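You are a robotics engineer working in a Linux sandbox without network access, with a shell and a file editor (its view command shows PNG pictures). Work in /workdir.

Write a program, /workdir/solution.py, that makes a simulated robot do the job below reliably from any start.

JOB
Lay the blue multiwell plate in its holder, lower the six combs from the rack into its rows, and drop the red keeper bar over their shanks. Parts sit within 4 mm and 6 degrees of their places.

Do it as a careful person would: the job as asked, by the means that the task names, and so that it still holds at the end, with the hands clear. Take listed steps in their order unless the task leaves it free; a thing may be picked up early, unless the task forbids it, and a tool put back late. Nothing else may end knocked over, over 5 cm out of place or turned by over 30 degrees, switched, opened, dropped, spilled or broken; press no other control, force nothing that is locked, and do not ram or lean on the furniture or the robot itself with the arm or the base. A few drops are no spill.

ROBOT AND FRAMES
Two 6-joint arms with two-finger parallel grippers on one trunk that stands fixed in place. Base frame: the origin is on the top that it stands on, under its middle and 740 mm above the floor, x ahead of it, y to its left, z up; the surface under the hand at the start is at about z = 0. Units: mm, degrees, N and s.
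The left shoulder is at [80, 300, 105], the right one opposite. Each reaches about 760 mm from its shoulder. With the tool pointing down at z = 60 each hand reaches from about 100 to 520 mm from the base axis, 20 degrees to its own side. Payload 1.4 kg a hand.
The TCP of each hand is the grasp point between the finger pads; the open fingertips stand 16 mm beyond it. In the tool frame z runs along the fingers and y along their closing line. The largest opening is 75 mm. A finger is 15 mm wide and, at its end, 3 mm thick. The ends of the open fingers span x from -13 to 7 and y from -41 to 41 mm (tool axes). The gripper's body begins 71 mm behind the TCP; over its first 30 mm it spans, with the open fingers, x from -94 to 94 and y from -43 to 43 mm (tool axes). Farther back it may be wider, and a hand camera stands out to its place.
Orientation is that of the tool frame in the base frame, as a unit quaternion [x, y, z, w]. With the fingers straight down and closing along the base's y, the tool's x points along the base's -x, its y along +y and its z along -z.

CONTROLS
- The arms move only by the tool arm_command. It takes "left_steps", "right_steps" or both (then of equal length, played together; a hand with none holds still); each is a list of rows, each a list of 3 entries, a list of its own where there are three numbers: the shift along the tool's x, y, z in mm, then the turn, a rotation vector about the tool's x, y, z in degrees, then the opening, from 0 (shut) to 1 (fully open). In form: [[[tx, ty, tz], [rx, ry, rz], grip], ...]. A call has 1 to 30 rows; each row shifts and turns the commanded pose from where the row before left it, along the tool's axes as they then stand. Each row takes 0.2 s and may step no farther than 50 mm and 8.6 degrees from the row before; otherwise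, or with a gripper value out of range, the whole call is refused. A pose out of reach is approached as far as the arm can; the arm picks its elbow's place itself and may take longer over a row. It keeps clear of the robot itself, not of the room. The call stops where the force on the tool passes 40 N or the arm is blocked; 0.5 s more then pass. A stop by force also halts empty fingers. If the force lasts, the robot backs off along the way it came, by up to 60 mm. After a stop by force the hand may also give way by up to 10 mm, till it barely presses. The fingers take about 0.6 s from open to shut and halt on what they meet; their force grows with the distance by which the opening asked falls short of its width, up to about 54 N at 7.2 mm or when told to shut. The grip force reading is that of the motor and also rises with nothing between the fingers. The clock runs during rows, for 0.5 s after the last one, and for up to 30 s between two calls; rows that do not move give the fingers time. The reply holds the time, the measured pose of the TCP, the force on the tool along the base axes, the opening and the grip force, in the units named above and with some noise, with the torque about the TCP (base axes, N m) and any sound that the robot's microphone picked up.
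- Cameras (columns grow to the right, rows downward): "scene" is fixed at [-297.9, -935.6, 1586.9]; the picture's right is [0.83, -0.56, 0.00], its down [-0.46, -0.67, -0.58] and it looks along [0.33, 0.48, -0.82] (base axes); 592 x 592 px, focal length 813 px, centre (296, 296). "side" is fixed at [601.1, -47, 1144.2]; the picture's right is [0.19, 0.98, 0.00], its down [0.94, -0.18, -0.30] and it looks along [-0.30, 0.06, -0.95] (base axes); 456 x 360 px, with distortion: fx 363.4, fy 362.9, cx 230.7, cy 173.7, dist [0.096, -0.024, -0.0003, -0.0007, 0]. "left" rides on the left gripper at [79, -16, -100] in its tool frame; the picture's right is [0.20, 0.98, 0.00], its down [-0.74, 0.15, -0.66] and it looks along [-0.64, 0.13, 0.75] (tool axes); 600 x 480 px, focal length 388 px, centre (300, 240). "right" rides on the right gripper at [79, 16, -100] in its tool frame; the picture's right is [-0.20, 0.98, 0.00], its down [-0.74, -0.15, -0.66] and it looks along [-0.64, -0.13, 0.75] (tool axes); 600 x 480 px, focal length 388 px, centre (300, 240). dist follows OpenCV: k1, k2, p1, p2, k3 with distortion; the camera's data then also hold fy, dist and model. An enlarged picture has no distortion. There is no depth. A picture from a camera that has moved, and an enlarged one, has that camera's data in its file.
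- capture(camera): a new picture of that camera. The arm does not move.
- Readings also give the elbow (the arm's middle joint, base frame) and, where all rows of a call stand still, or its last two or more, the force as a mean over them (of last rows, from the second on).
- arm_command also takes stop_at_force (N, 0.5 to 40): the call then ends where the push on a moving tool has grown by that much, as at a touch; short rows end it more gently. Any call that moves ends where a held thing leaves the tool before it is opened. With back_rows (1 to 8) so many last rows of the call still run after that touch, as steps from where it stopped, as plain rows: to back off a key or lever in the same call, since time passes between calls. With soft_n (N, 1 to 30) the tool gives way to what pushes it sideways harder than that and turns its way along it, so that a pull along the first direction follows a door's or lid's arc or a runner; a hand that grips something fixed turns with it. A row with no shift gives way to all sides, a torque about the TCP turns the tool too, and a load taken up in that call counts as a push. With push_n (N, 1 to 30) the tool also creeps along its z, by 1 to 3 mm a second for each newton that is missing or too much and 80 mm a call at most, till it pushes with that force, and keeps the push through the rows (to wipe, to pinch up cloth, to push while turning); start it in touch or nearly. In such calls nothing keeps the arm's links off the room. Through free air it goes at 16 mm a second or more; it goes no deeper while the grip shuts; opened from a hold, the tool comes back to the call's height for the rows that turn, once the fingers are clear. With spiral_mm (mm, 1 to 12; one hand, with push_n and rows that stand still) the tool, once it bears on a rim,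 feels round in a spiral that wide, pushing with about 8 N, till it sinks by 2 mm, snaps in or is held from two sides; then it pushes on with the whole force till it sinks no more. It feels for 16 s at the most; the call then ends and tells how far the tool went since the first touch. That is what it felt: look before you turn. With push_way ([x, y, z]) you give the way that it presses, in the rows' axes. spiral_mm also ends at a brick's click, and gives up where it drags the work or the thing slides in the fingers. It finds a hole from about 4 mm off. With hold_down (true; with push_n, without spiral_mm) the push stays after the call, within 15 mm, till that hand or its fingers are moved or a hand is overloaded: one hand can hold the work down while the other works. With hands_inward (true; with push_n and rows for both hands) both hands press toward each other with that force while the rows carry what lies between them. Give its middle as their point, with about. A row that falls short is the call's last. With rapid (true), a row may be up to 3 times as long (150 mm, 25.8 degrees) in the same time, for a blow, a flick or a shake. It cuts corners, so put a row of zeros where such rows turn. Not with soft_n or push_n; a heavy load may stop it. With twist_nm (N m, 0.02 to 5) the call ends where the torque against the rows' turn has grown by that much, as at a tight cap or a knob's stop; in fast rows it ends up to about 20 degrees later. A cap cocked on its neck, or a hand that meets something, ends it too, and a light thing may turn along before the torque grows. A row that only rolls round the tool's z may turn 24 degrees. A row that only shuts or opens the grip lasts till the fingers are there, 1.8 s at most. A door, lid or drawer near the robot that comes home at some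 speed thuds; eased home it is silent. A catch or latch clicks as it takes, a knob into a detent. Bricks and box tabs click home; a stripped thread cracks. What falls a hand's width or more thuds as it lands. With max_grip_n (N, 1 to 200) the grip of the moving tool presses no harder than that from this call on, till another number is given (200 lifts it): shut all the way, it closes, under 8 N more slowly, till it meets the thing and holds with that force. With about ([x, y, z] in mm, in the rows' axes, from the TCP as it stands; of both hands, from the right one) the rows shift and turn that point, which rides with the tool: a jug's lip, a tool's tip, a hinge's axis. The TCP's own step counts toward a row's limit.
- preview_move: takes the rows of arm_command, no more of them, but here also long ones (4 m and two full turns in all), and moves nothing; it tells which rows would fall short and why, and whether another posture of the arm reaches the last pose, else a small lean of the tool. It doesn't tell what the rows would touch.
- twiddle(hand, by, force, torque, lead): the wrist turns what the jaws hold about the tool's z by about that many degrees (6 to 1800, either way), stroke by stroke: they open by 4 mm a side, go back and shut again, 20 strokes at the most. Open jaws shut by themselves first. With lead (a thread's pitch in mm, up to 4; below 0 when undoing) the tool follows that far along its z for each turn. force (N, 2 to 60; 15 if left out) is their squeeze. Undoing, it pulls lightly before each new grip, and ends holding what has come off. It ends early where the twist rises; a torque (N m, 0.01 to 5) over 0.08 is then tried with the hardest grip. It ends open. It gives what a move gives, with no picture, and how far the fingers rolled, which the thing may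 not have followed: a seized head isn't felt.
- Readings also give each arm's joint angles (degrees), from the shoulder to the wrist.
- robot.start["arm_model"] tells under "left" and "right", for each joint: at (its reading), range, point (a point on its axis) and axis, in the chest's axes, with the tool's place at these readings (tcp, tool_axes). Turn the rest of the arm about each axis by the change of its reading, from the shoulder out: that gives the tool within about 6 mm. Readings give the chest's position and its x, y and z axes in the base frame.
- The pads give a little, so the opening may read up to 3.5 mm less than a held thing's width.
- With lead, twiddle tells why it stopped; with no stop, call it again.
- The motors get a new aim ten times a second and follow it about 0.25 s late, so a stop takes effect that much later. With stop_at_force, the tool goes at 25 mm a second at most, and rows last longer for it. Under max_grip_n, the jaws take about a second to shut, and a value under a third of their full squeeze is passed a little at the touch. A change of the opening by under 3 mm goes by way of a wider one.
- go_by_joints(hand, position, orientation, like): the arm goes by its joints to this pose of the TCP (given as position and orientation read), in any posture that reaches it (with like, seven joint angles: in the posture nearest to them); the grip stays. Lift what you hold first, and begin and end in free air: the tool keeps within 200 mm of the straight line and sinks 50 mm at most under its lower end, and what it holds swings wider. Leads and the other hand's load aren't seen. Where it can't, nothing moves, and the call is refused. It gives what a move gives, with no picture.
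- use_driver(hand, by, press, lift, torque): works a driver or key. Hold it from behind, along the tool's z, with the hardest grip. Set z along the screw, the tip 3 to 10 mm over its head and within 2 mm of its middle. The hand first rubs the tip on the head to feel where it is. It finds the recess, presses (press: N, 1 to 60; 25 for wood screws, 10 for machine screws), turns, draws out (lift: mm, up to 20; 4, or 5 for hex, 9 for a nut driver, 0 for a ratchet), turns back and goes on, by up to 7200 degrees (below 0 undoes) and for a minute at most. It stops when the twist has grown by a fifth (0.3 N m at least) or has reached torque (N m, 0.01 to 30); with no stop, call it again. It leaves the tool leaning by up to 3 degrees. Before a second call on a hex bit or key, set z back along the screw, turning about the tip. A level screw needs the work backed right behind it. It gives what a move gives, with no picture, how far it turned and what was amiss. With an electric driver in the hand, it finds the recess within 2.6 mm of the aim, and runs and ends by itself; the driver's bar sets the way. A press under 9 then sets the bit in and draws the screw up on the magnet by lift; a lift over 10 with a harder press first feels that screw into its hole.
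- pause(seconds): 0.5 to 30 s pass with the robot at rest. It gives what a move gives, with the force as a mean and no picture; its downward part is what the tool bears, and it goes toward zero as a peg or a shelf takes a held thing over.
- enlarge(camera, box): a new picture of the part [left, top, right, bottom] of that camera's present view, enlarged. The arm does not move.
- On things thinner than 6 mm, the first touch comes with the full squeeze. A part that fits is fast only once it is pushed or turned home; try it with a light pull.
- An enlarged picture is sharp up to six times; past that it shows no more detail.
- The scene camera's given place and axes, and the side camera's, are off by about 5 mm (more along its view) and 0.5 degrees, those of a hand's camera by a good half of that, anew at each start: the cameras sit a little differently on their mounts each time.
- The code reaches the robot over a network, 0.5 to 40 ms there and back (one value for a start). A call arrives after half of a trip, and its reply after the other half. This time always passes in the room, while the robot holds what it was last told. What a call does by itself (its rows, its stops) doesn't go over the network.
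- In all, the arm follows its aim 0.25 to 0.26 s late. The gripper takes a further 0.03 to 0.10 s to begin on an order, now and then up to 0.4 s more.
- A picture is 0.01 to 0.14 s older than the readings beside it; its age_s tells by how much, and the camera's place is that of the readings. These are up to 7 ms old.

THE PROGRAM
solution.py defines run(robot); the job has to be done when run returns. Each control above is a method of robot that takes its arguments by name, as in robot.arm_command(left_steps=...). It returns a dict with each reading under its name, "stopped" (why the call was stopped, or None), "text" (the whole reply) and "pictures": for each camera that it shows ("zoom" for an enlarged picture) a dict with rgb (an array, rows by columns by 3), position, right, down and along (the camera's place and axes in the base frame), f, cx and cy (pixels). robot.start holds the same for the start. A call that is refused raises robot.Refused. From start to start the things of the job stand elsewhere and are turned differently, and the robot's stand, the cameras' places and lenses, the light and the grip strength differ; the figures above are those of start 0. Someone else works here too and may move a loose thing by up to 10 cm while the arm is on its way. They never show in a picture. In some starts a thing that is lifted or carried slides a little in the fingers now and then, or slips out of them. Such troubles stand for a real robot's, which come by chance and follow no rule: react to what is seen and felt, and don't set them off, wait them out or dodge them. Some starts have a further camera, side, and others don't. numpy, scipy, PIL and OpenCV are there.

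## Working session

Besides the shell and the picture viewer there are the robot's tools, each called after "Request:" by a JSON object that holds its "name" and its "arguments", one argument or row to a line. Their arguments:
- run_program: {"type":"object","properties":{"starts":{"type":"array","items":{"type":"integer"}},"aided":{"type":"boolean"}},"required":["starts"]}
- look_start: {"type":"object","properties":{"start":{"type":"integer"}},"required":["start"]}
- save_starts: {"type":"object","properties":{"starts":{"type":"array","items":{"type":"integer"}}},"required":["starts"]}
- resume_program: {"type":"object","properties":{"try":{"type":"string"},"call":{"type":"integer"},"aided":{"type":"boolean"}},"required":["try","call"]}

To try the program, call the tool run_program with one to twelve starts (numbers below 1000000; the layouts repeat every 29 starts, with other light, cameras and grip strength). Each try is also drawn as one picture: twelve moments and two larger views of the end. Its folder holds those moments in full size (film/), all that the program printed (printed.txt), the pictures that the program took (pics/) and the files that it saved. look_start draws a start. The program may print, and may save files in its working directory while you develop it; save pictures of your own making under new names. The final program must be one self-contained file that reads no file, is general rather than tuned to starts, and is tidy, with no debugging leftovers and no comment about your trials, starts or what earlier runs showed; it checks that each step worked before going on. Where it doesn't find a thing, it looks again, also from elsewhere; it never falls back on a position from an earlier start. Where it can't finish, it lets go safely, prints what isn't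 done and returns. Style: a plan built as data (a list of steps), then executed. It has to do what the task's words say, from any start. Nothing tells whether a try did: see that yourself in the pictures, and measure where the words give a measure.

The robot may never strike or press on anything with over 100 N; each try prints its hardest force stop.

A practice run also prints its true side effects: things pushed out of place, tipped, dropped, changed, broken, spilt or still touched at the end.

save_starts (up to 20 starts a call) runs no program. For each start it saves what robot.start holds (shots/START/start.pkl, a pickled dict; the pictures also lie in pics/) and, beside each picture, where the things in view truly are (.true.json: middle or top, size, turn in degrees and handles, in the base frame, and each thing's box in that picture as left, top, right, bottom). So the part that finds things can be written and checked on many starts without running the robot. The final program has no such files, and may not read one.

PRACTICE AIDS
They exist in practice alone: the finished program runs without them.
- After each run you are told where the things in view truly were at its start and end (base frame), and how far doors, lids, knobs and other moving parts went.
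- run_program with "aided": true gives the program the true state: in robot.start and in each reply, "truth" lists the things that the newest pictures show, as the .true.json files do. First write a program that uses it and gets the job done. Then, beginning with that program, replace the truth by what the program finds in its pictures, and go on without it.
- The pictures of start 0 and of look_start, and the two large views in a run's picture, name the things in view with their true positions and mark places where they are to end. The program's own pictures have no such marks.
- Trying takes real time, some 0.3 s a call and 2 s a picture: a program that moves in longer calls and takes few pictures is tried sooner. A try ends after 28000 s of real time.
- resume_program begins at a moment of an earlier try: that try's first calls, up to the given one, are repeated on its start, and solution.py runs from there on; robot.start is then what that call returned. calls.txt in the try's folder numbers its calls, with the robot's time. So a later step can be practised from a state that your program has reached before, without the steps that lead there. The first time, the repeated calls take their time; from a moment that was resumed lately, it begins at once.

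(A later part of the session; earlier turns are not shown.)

Request:
{"name": "run_program", "arguments": {
  "starts": [1,2,3,5,8,12],
  "aided": true
}}

```text
start 1: the program ran to its end; ended at 16 s after 12 calls; force stops 0; side effects: none; picture: runs/007_start1/film.png
truly, at the start (base frame, mm): blue multiwell plate middle [405.0, -284.0, 44.0], turned -77.0 degrees; slim pipette comb middle [365.0, 203.0, 81.0], turned -9.0 degrees; slim pipette comb middle [371.0, 244.0, 81.0], turned -9.0 degrees; slim pipette comb middle [377.0, 283.0, 81.0], turned -9.0 degrees; slim pipette comb middle [384.0, 327.0, 81.0], turned -9.0 degrees; slim pipette comb middle [390.0, 369.0, 81.0], turned -9.0 degrees; slim pipette comb middle [396.0, 411.0, 81.0], turned -9.0 degrees; keeper bar middle [449.0, -497.0, 7.0], turned -165.0 degrees; rest block middle [405.0, -284.0, 17.0], turned -77.0 degrees; six-row rack middle [380.0, 305.0, 23.0], turned -9.0 degrees; tube case middle [638.0, -447.0, 43.0], turned -89.0 degrees; leaflet middle [630.0, -83.0, 142.0], turned -89.0 degrees; plate case middle [638.0, 403.0, 43.0], turned -91.0 degrees
truly, at the end (base frame, mm): blue multiwell plate middle [405.0, -284.0, 44.0], turned -77.0 degrees; slim pipette comb middle [365.0, 203.0, 81.0], turned -9.0 degrees; slim pipette comb middle [371.0, 244.0, 81.0], turned -9.0 degrees; slim pipette comb middle [377.0, 283.0, 81.0], turned -9.0 degrees; slim pipette comb middle [384.0, 327.0, 81.0], turned -9.0 degrees; slim pipette comb middle [390.0, 369.0, 81.0], turned -9.0 degrees; slim pipette comb middle [396.0, 411.0, 81.0], turned -9.0 degrees; keeper bar middle [449.0, -497.0, 7.0], turned -165.0 degrees; rest block middle [405.0, -284.0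, 17.0], turned -77.0 degrees; six-row rack middle [380.0, 305.0, 23.0], turned -9.0 degrees
===== step 0 raise the hands (after call 0)
  1 t=2.7 l at [383.6 223.8 222. ] miss [ 0.4  1.2 -3.   0.   0.8 -0.1] gap 75.0 F [0.5, 0.2, -0.8]  
  2 t=5.2 l at [151.4 113.9 223.6] miss [ 1.4 -1.1 -0.4 -0.1  0.2 -0.3] gap 75.0 F [0.9, -0.3, 0.2]  
  3 t=7.8 r at [ 395.4 -295.7  223. ] miss [-1.9  1.4 -2.  -0.   0.9  0.2] gap 75.0 F [0.3, 0.0, 0.9]  
  4 t=10.3 r at [ 151.3 -202.9  224.3] miss [ 1.3  2.1  0.3  0.1 -0.3  0.3] gap 75.0 F [1.6, -0.7, 0.5]  
===== step 1 find the things (after call 4)
   seek holder in 005_zoom: 250/0.84 [319.9 -27.6 71.8 | -0.2 -0.4 -0.4] off [29.9 17.4 -2.2 -0.2 -0.4 -0.4] 0.5s
   seek plate in 006_zoom: 459/0.84 [413.8 -292.1 34.2 | 0.3 -0.4 -77.8] off [83.8 37.9  0.2 -0.4 -0.3 12.2] 0.5s
   seek keeper bar in 007_zoom: 142/0.81 [455.9 -505.2 3.6 | -3.2 -0.3 -75.3] off [105.9 -35.2   3.6  -2.9   1.8 -75.3] 0.5s
   seek rack in 008_zoom: 941/0.71 [396.0 301.1 -5.9 | -0.2 -0.5 -9.3] off [51.  31.1 -5.9 -0.3 -0.5 -9.3] 1.1s
  9 t=14.5 l at [178.9 132.7 224.2] miss [-1.3  0.6  0.2  0.2  0.2  0.1] gap 75.0 F [-0.5, -0.7, 1.5]  
   fit 010_leftF: fingers 107/0.81 | cam [-1.6  0.4 -1.2 -0.1 -0.1 -0. ]
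   seek holder in 010_left: 256/0.82 [312.0 -2.4 59.3 | 1.4 2.8 1.7] off [ -7.   26.5 -14.7   1.4   2.8   2.1] 0.7s
   fit 010_left: holder 253/0.81 | cam [ 1.3  5.3  0.5  0.   0.1 -0.1]
      holder [319.5 -24.0 74.0 | 0.0 0.0 -0.4] 
      left error [ 0.7  0.1  0.1 -3.   0.3 -2.2 -0.4 -3.3]
 11 t=16.3 r at [ 175.8 -184.7  222.5] miss [-2.5 -1.8 -1.5 -0.4  0.  -0.2] gap 75.0 F [-0.1, -0.3, -0.7]  
   fit 012_rightF: fingers 98/0.74 | cam [ 0.5 -0.5  2.7 -0.1 -0.   0. ]
   seek holder in 012_right: 280/0.81 [298.5 -12.3 77.3 | 2.0 2.3 1.0] off [-21.1  11.7   3.3   2.    2.3   1.4] 0.5s
   fit 012_right: holder 278/0.80 | cam [-0.9 -1.1  0.2 -0.   0.   0.1]
      holder [318.3 -24.9 74.0 | 0.0 0.0 -0.4] 
      right error [-0.3  0.1  0.8 -1.1  3.  -1.   0.8  0.6]

start 2: the program ran to its end; ended at 17 s after 12 calls; force stops 0; side effects: none; picture: runs/007_start2/film.png
truly, at the start (base frame, mm): blue multiwell plate middle [297.0, -258.0, 44.0], turned -110.0 degrees; slim pipette comb middle [335.0, 192.0, 81.0], turned -25.0 degrees; slim pipette comb middle [353.0, 230.0, 81.0], turned -25.0 degrees; slim pipette comb middle [371.0, 269.0, 81.0], turned -25.0 degrees; slim pipette comb middle [388.0, 307.0, 81.0], turned -25.0 degrees; slim pipette comb middle [406.0, 345.0, 81.0], turned -25.0 degrees; slim pipette comb middle [424.0, 383.0, 81.0], turned -25.0 degrees; keeper bar middle [375.0, -457.0, 7.0], turned 36.0 degrees; rest block middle [297.0, -258.0, 17.0], turned -110.0 degrees; six-row rack middle [379.0, 286.0, 23.0], turned -25.0 degrees; tube case middle [638.0, -447.0, 43.0], turned -89.0 degrees; leaflet middle [642.0, 0.0, 142.0], turned -89.0 degrees; plate case middle [638.0, 403.0, 43.0], turned -91.0 degrees
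truly, at the end (base frame, mm): blue multiwell plate middle [297.0, -258.0, 44.0], turned -110.0 degrees; slim pipette comb middle [335.0, 192.0, 81.0], turned -25.0 degrees; slim pipette comb middle [353.0, 230.0, 81.0], turned -25.0 degrees; slim pipette comb middle [371.0, 269.0, 81.0], turned -25.0 degrees; slim pipette comb middle [388.0, 307.0, 81.0], turned -25.0 degrees; slim pipette comb middle [406.0, 345.0, 81.0], turned -25.0 degrees; slim pipette comb middle [424.0, 383.0, 81.0], turned -25.0 degrees; keeper bar middle [375.0, -457.0, 7.0], turned 36.0 degrees; rest block middle [297.0, -258.0, 17.0], turned -110.0 degrees; six-row rack middle [379.0, 286.0, 23.0], turned -25.0 degrees
===== step 0 raise the hands (after call 0)
  1 t=3.1 l at [236.6 461.  222.8] miss [-0.1  0.3 -2.2 -0.1  0.6  0.1] gap 74.9 F [0.3, -0.3, -0.2]  
  2 t=6.2 l at [148.4 116.8 221.1] miss [-1.6  1.8 -2.9  0.3  0.2 -0.2] gap 74.9 F [1.1, 0.7, -1.1]  
  3 t=8.8 r at [ 397.7 -296.8  221.6] miss [-0.4 -0.3 -3.4 -0.1  1.2 -0.1] gap 74.9 F [-1.1, -0.9, -2.6]  
  4 t=11.3 r at [ 150.4 -204.1  225.6] miss [ 0.4  0.9  1.6  0.2 -0.3 -0.6] gap 74.9 F [-0.8, 1.9, 0.2]  
===== step 1 find the things (after call 4)
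   seek holder in 005_zoom: 179/0.76 [305.6 -24.5 70.3 | 0.3 0.4 0.4] off [15.6 20.5 -3.7  0.3  0.4  0.4] 0.5s
   seek plate in 006_zoom: 407/0.78 [292.1 -264.2 34.0 | -0.2 -0.4 -110.0] off [-37.9  65.8   0.   -0.4   0.2 -20. ] 0.5s
   seek keeper bar in 007_zoom: 129/0.80 [373.3 -461.4 -3.1 | -3.4 -1.0 -54.7] off [ 23.3   8.6  -3.1  -3.6   0.7 -54.7] 0.5s
   seek rack in 008_zoom: 943/0.82 [372.7 280.3 -1.1 | -0.5 0.2 -24.7] off [ 27.7  10.3  -1.1  -0.4   0.3 -24.7] 0.9s
  9 t=15.1 l at [162.4 131.6 224.7] miss [-0.6 -0.3  0.7 -0.  -0.5  0.2] gap 74.9 F [-1.0, 0.0, 0.8]  
   fit 010_leftF: fingers 97/0.74 | cam [-3.6  0.   2.8  0.  -0.2 -0. ]
   seek holder in 010_left: 259/0.74 [309.0 -24.5 77.7 | -0.0 -0.0 -0.8] off [ 5.   2.7  3.7 -0.  -0.  -1.2] 0.5s
   fit 010_left: holder 262/0.75 | cam [ 6.2  3.6  0.1 -0.   0.1 -0.3]
      holder [308.8 -24.6 74.0 | 0.0 0.0 0.1] 
      left error [ 0.1  0.1  0.8 -0.6  0.5  0.9 -3.3 -1.8]
 11 t=16.6 r at [ 167.5 -187.9  222.8] miss [-1.7 -2.9 -1.2 -0.3  0.1  0.3] gap 74.9 F [0.4, -1.8, -0.6]  
   fit 012_rightF: fingers 50/0.38 | cam [ 0.5 -0.1 -2.3 -0.1 -0.1  0.1]
   seek holder in 012_right: 280/0.74 [295.9 -3.2 98.2 | 0.7 -3.5 3.8] off [-12.8  21.4  24.1   0.8  -3.5   3.7] 0.7s
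   fit 012_right: holder 281/0.76 | cam [-7.3  5.   0.3 -0.1 -0.  -0.1]
      holder [302.3 -20.1 74.0 | -0.0 0.0 0.1] 
      right error [-1.   0.4  2.1  0.5  0.2  3.3  4.5 -3.3]

start 3: the program ran to its end; ended at 15 s after 12 calls; force stops 0; side effects: none; picture: runs/007_start3/film.png
truly, at the start (base frame, mm): blue multiwell plate middle [348.0, -333.0, 44.0], turned -101.0 degrees; slim pipette comb middle [310.0, 139.0, 81.0], turned 5.0 degrees; slim pipette comb middle [306.0, 181.0, 81.0], turned 5.0 degrees; slim pipette comb middle [302.0, 219.0, 81.0], turned 5.0 degrees; slim pipette comb middle [298.0, 265.0, 81.0], turned 5.0 degrees; slim pipette comb middle [294.0, 306.0, 81.0], turned 5.0 degrees; slim pipette comb middle [290.0, 348.0, 81.0], turned 5.0 degrees; keeper bar middle [332.0, -527.0, 7.0], turned -35.0 degrees; six-row rack middle [300.0, 242.0, 23.0], turned 5.0 degrees; rest block middle [348.0, -333.0, 17.0], turned -101.0 degrees; leaflet middle [576.0, -140.0, 142.0], turned -90.0 degrees; tube case middle [588.0, -497.0, 43.0], turned -88.0 degrees; plate case middle [588.0, 353.0, 43.0], turned -91.0 degrees
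truly, at the end (base frame, mm): blue multiwell plate middle [348.0, -333.0, 44.0], turned -101.0 degrees; slim pipette comb middle [310.0, 139.0, 81.0], turned 5.0 degrees; slim pipette comb middle [306.0, 181.0, 81.0], turned 5.0 degrees; slim pipette comb middle [302.0, 219.0, 81.0], turned 5.0 degrees; slim pipette comb middle [298.0, 265.0, 81.0], turned 5.0 degrees; slim pipette comb middle [294.0, 306.0, 81.0], turned 5.0 degrees; slim pipette comb middle [290.0, 348.0, 81.0], turned 5.0 degrees; keeper bar middle [332.0, -527.0, 7.0], turned -35.0 degrees; six-row rack middle [300.0, 242.0, 23.0], turned 5.0 degrees; rest block middle [348.0, -333.0, 17.0], turned -101.0 degrees
===== step 0 raise the hands (after call 0)
  1 t=2.5 l at [296.8 240.1 222.8] miss [-0.4  0.8 -2.2 -0.3  0.5 -0. ] gap 75.1 F [-0.6, -0.6, -0.3]  
  2 t=4.8 l at [149.4 115.2 225. ] miss [-0.6  0.2  1.   0.   0.3 -0.2] gap 75.1 F [0.9, -0.2, 0.9]  
  3 t=7.2 r at [ 396.7 -297.3  223.9] miss [ 0.5 -0.2 -1.1  0.   0.5  0. ] gap 75.1 F [0.8, -0.2, 0.5]  
  4 t=9.7 r at [ 152.2 -203.4  225.5] miss [ 2.2  1.6  1.5  0.4 -0.5  0.2] gap 75.1 F [1.4, -0.6, 0.7]  
===== step 1 find the things (after call 4)
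   seek holder in 005_zoom: 240/0.78 [253.0 -72.1 73.6 | -0.1 0.4 0.4] off [-37.  -27.1  -0.4  -0.1   0.4   0.4] 0.6s
   seek plate in 006_zoom: 378/0.69 [343.6 -334.7 33.6 | -0.1 -0.4 -100.5] off [ 13.6  -4.7  -0.4  -0.4   0.2 -10.5] 0.5s
   seek keeper bar in 007_zoom: 131/0.77 [331.9 -525.8 -3.9 | -2.4 0.5 55.7] off [-18.1 -55.8  -3.9  -2.4  -0.7  55.7] 0.8s
   seek rack in 008_zoom: 337/0.61 [292.3 246.7 -5.5 | -0.1 0.6 6.1] off [-52.7 -23.3  -5.5  -0.1   0.6   6.1] 0.9s
  9 t=13.7 l at [110.7  86.5 223.5] miss [-1.  -0.  -0.5 -0.1  0.3 -0.2] gap 75.1 F [1.5, 0.2, -0.9]  
   fit 010_leftF: fingers 101/0.77 | cam [-0.1  0.6 -3.2 -0.3 -0.2  0.1]
   seek holder in 010_left: 324/0.85 [256.8 -85.3 87.2 | -1.2 -1.1 -1.5] off [  4.  -12.9  13.2  -1.2  -1.1  -1.9] 0.5s
   fit 010_left: holder 325/0.86 | cam [ 4.2  0.2 -0.  -0.   0.  -0.2]
      holder [256.1 -73.1 74.0 | 0.0 0.0 0.2] 
      left error [-0.3  0.2  0.9  1.  -0.2  1.9 -2.2  0.5]
 11 t=15.4 r at [ 116.4 -229.3  208.7] miss [-0.3  4.4  0.7  0.5 -0.   1. ] gap 75.1 F [1.7, -0.7, 1.7]  
   fit 012_rightF: fingers 103/0.78 | cam [ 2.7 -1.3 -1.8 -0.  -0.1  0.1]
   seek holder in 012_right: 279/0.81 [247.3 -72.5 64.1 | 0.1 3.8 -0.7] off [-8.7  0.6 -9.9  0.1  3.8 -0.9] 0.5s
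   fit 012_right: holder 279/0.81 | cam [ 3.6  0.9  0.7 -0.   0.1  0. ]
      holder [259.6 -72.1 74.0 | -0.0 0.0 0.2] 
      right error [ 0.3 -1.1  0.7 -1.7  2.1 -2.6 -2.6 -0.8]

start 5: the program ran to its end; ended at 15 s after 12 calls; force stops 0; side effects: none; picture: runs/007_start5/film.png
truly, at the start (base frame, mm): blue multiwell plate middle [308.0, -291.0, 44.0], turned -128.0 degrees; slim pipette comb middle [345.0, 169.0, 81.0], turned -15.0 degrees; slim pipette comb middle [355.0, 210.0, 81.0], turned -15.0 degrees; slim pipette comb middle [366.0, 251.0, 81.0], turned -15.0 degrees; slim pipette comb middle [377.0, 291.0, 81.0], turned -15.0 degrees; slim pipette comb middle [387.0, 332.0, 81.0], turned -15.0 degrees; slim pipette comb middle [398.0, 372.0, 81.0], turned -15.0 degrees; keeper bar middle [321.0, -471.0, 7.0], turned -86.0 degrees; six-row rack middle [371.0, 269.0, 23.0], turned -15.0 degrees; rest block middle [308.0, -291.0, 17.0], turned -128.0 degrees; tube case middle [638.0, -447.0, 43.0], turned -89.0 degrees; leaflet middle [641.0, -94.0, 142.0], turned -91.0 degrees; plate case middle [638.0, 403.0, 43.0], turned -91.0 degrees
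truly, at the end (base frame, mm): blue multiwell plate middle [308.0, -291.0, 44.0], turned -128.0 degrees; slim pipette comb middle [345.0, 169.0, 81.0], turned -15.0 degrees; slim pipette comb middle [355.0, 210.0, 81.0], turned -15.0 degrees; slim pipette comb middle [366.0, 251.0, 81.0], turned -15.0 degrees; slim pipette comb middle [377.0, 291.0, 81.0], turned -15.0 degrees; slim pipette comb middle [387.0, 332.0, 81.0], turned -15.0 degrees; slim pipette comb middle [398.0, 372.0, 81.0], turned -15.0 degrees; keeper bar middle [321.0, -471.0, 7.0], turned -86.0 degrees; rest block middle [308.0, -291.0, 17.0], turned -128.0 degrees; six-row rack middle [371.0, 269.0, 23.0], turned -15.0 degrees
===== step 0 raise the hands (after call 0)
  1 t=2.6 l at [300.3 244.8 223.3] miss [ 1.4  1.2 -1.7  0.1  0.6 -0.2] gap 75.0 F [0.4, 0.2, -0.3]  
  2 t=5.0 l at [149.2 115.2 224.5] miss [-0.8  0.2  0.5  0.1  0.3 -0. ] gap 75.0 F [1.0, 0.0, 0.2]  
  3 t=7.3 r at [ 396.9 -296.9  223.9] miss [ 0.7  0.  -1.1  0.2  0.3  0.1] gap 75.0 F [4.2, 0.0, 2.8]  
  4 t=9.8 r at [ 151.6 -202.7  226.3] miss [ 1.6  2.3  2.3  0.5 -0.5  0.6] gap 75.0 F [2.0, -0.4, 0.1]  
===== step 1 find the things (after call 4)
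   seek holder in 005_zoom: 357/0.81 [301.8 -25.7 78.1 | 0.2 0.7 0.1] off [11.8 19.3  4.1  0.2  0.7  0.1] 0.5s
   seek plate in 006_zoom: 370/0.68 [303.1 -297.1 38.1 | -0.4 -0.4 -127.7] off [-26.9  32.9   4.1  -0.3   0.5 -37.7] 0.5s
   seek keeper bar in 007_zoom: 125/0.71 [311.8 -472.8 -4.3 | 2.2 -0.0 3.8] off [-38.2  -2.8  -4.3   2.2   0.1   3.8] 0.4s
   seek rack in 008_zoom: 957/0.78 [363.9 268.5 1.0 | -0.1 0.6 -14.7] off [ 18.9  -1.5   1.   -0.    0.6 -14.7] 0.9s
  9 t=13.4 l at [159.6 135.1 225.3] miss [-0.3 -2.9  1.3 -0.4  0.   0.2] gap 75.0 F [-0.6, -0.3, 1.2]  
   fit 010_leftF: fingers 108/0.82 | cam [ 3.2 -0.1  0.7  0.3 -0.1 -0.2]
   seek holder in 010_left: 318/0.83 [315.1 -25.2 80.5 | 0.6 -1.6 -1.0] off [14.8 -3.5  6.5  0.5 -1.6 -1.1] 0.5s
   fit 010_left: holder 316/0.82 | cam [ 6.2 -0.3  0.2  0.   0.  -0.2]
      holder [305.6 -22.8 74.0 | 0.0 0.0 -0.1] 
      left error [ 0.  -0.4  0.7  0.2 -0.8  1.9 -3.7  0.8]
 11 t=14.9 r at [ 164.4 -181.7  224.2] miss [-1.   1.   0.2  0.2 -0.1 -0. ] gap 75.0 F [1.4, -0.2, 1.7]  
   fit 012_rightF: fingers 100/0.76 | cam [ 0.8  0.7  3.5 -0.  -0.1 -0. ]
   seek holder in 012_right: 270/0.82 [299.3 -23.2 60.1 | -2.1 1.8 3.3] off [ -6.3  -0.3 -13.9  -2.2   1.7   3.4] 0.5s
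   fit 012_right: holder 260/0.78 | cam [ 9.4 -3.   2.7 -0.1  0.4  0.6]
      holder [311.1 -23.0 74.0 | -0.0 0.0 0.2] 
      right error [-0.4 -0.9 -0.1 -1.4  1.3  2.  -4.   0.1]

start 8: the program ran to its end; ended at 11 s after 7 calls; force stops 0; side effects: none; picture: runs/007_start8/film.png
truly, at the start (base frame, mm): blue multiwell plate middle [339.0, -284.0, 44.0], turned -100.0 degrees; slim pipette comb middle [398.0, 186.0, 81.0], turned 0.0 degrees; slim pipette comb middle [398.0, 228.0, 81.0], turned 0.0 degrees; slim pipette comb middle [399.0, 270.0, 81.0], turned 0.0 degrees; slim pipette comb middle [399.0, 312.0, 81.0], turned 0.0 degrees; slim pipette comb middle [399.0, 354.0, 81.0], turned 0.0 degrees; slim pipette comb middle [400.0, 396.0, 81.0], turned 0.0 degrees; keeper bar middle [445.0, -477.0, 7.0], turned -41.0 degrees; rest block middle [339.0, -284.0, 17.0], turned -100.0 degrees; six-row rack middle [399.0, 289.0, 23.0], turned 0.0 degrees; leaflet middle [586.0, -71.0, 142.0], turned -95.0 degrees; tube case middle [638.0, -447.0, 43.0], turned -89.0 degrees; plate case middle [638.0, 403.0, 43.0], turned -91.0 degrees
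truly, at the end (base frame, mm): blue multiwell plate middle [339.0, -284.0, 44.0], turned -100.0 degrees; slim pipette comb middle [398.0, 186.0, 81.0], turned 0.0 degrees; slim pipette comb middle [398.0, 228.0, 81.0], turned 0.0 degrees; slim pipette comb middle [399.0, 270.0, 81.0], turned 0.0 degrees; slim pipette comb middle [399.0, 312.0, 81.0], turned 0.0 degrees; slim pipette comb middle [399.0, 354.0, 81.0], turned 0.0 degrees; slim pipette comb middle [400.0, 396.0, 81.0], turned 0.0 degrees; keeper bar middle [445.0, -477.0, 7.0], turned -41.0 degrees; rest block middle [339.0, -284.0, 17.0], turned -100.0 degrees; six-row rack middle [399.0, 289.0, 23.0], turned 0.0 degrees
===== step 0 raise the hands (after call 0)
  1 t=2.6 l at [305.3 298.3 222.6] miss [ 0.8  0.8 -2.4  0.3  0.5 -0.2] gap 75.0 F [-0.8, 0.0, -1.1]  
  2 t=5.0 l at [147.6 114.5 224. ] miss [-2.4 -0.5  0.  -0.1  0.2 -0.4] gap 75.0 F [0.6, 0.0, 1.0]  
  3 t=7.3 r at [ 396.1 -296.4  220.9] miss [-0.4  0.6 -4.1  0.1  0.8  0. ] gap 75.0 F [0.8, 0.7, -0.5]  
  4 t=9.8 r at [ 150.3 -202.6  226.3] miss [ 0.3  2.4  2.3  0.2 -0.   0.2] gap 75.0 F [0.8, 0.0, 0.8]  
===== step 1 find the things (after call 4)
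   seek holder in 005_zoom: 281/0.79 [306.8 -21.9 68.5 | 0.1 0.5 0.0] off [16.8 23.1 -5.5  0.1  0.5  0. ] 0.5s
   seek plate in 006_zoom: 200/0.56 [340.3 -284.2 20.4 | 0.1 0.4 -99.8] off [ 10.3  45.8 -13.6   0.4  -0.1  -9.8] 0.8s
   seek keeper bar in 007_zoom: 43/0.26 [513.6 -397.1 22.9 | -1.7 1.6 89.7] off [163.6  72.9  22.9  -2.5  -0.1  89.7] 0.5s
!!!!! Trouble: the keeper bar isn't to be found
Traceback (most recent call last):
  File "solution.py", line 896, in run
    _run0(r)
    ~~~~~^^^
  File "solution.py", line 742, in run
    step(job, *arguments)
    ~~~~^^^^^^^^^^^^^^^^^
  File "solution.py", line 887, in go
    step(job, *a)
    ~~~~^^^^^^^^^
  File "solution.py", line 723, in survey
    self.bar.T = self.find_in_scene(self.bar, level(350, -470, 0), (170, 170, 0, 0, 0, 90), 0)
                 ~~~~~~~~~~~~~~~~~~^^^^^^^^^^^^^^^^^^^^^^^^^^^^^^^^^^^^^^^^^^^^^^^^^^^^^^^^^^^
  File "solution.py", line 699, in find_in_scene
    raise Trouble(f"the {body.name} isn't to be found")
<run_path>.Trouble: the keeper bar isn't to be found

start 12: the program ran to its end; ended at 16 s after 12 calls; force stops 0; side effects: none; picture: runs/007_start12/film.png
truly, at the start (base frame, mm): blue multiwell plate middle [368.0, -399.0, 44.0], turned -91.0 degrees; slim pipette comb middle [427.0, 157.0, 81.0], turned 7.0 degrees; slim pipette comb middle [422.0, 199.0, 81.0], turned 7.0 degrees; slim pipette comb middle [417.0, 240.0, 81.0], turned 7.0 degrees; slim pipette comb middle [411.0, 282.0, 81.0], turned 7.0 degrees; slim pipette comb middle [406.0, 324.0, 81.0], turned 7.0 degrees; slim pipette comb middle [400.0, 365.0, 81.0], turned 7.0 degrees; keeper bar middle [368.0, -569.0, 7.0], turned 75.0 degrees; rest block middle [368.0, -399.0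, 17.0], turned -91.0 degrees; six-row rack middle [414.0, 259.0, 23.0], turned 7.0 degrees; leaflet middle [604.0, -121.0, 142.0], turned -96.0 degrees; tube case middle [638.0, -497.0, 43.0], turned -89.0 degrees; plate case middle [638.0, 353.0, 43.0], turned -91.0 degrees
truly, at the end (base frame, mm): blue multiwell plate middle [368.0, -399.0, 44.0], turned -91.0 degrees; slim pipette comb middle [427.0, 157.0, 81.0], turned 7.0 degrees; slim pipette comb middle [422.0, 199.0, 81.0], turned 7.0 degrees; slim pipette comb middle [417.0, 240.0, 81.0], turned 7.0 degrees; slim pipette comb middle [411.0, 282.0, 81.0], turned 7.0 degrees; slim pipette comb middle [406.0, 324.0, 81.0], turned 7.0 degrees; slim pipette comb middle [400.0, 365.0, 81.0], turned 7.0 degrees; keeper bar middle [368.0, -569.0, 7.0], turned 75.0 degrees; rest block middle [368.0, -399.0, 17.0], turned -91.0 degrees; six-row rack middle [414.0, 259.0, 23.0], turned 7.0 degrees
===== step 0 raise the hands (after call 0)
  1 t=2.7 l at [298.2 243.9 222.6] miss [ 1.1  0.3 -2.4 -0.1  0.4  0.1] gap 74.9 F [-0.5, 1.2, -1.5]  
  2 t=5.0 l at [149.4 114.3 223.7] miss [-0.6 -0.7 -0.3  0.   0.2 -0.7] gap 74.9 F [1.4, -1.1, 0.3]  
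  3 t=7.3 r at [ 393.4 -296.3  221.7] miss [-1.8  0.1 -3.3 -0.   0.6  0.1] gap 74.9 F [-0.2, 0.4, -0.9]  
  4 t=9.9 r at [ 152.9 -203.4  223. ] miss [ 2.9  1.6 -1.   0.4 -0.4  0.7] gap 74.9 F [1.5, -0.5, 1.0]  
===== step 1 find the things (after call 4)
   seek holder in 005_zoom: 363/0.85 [309.1 -70.3 69.4 | -0.0 -0.1 0.1] off [ 19.1 -25.3  -4.6  -0.   -0.1   0.1] 0.5s
   seek plate in 006_zoom: 471/0.87 [369.8 -398.6 30.8 | -0.2 -0.5 -90.8] off [ 39.8 -68.6  -3.2  -0.5   0.2  -0.8] 0.7s
   seek keeper bar in 007_zoom: 118/0.67 [370.1 -568.1 2.5 | 0.7 0.3 -15.1] off [ 20.1 -98.1   2.5   0.7   0.2 -15.1] 0.5s
   seek rack in 008_zoom: 1026/0.78 [414.7 262.0 -6.0 | -0.2 -0.2 7.4] off [69.7 -8.  -6.  -0.2 -0.2  7.4] 1.1s
  9 t=13.8 l at [168.5  88.4 221. ] miss [-0.7  2.  -3.   0.3  0.1  0.3] gap 74.9 F [-1.3, 0.0, -0.2]  
   fit 010_leftF: fingers 100/0.76 | cam [-0.2 -1.1  1.4  0.1 -0.1 -0. ]
   seek holder in 010_left: 254/0.81 [316.1 -48.7 44.1 | 5.5 1.5 -1.9] off [  6.7  24.7 -29.9   5.5   1.4  -2.1] 0.5s
   fit 010_left: holder 234/0.74 | cam [13.5  4.2  4.5  0.2  0.7 -0.8]
      holder [316.6 -73.0 74.0 | 0.0 0.0 -0.2] 
      left error [ 0.3 -0.9 -1.1 -2.7 -0.   2.1 -5.1 -0.1]
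 11 t=15.5 r at [ 177.3 -233.9  221.1] miss [ 1.2 -1.3 -2.9 -0.2 -0.  -0.7] gap 74.9 F [-1.1, 2.3, 0.4]  
   fit 012_rightF: fingers 98/0.74 | cam [ 0.1  2.  -1.   0.1 -0.1 -0.1]
   seek holder in 012_right: 294/0.88 [312.3 -81.5 61.2 | -2.0 1.7 0.1] off [ -4.2  -8.4 -12.8  -2.    1.7   0.3] 0.5s
   fit 012_right: holder 293/0.88 | cam [ 3.2 -0.   0.8 -0.   0.1  0.2]
      holder [318.8 -72.3 74.0 | -0.0 0.0 -0.1] 
      right error [-0.2 -0.8  0.3 -1.8 -1.3  0.9 -1.6 -0.5]
```

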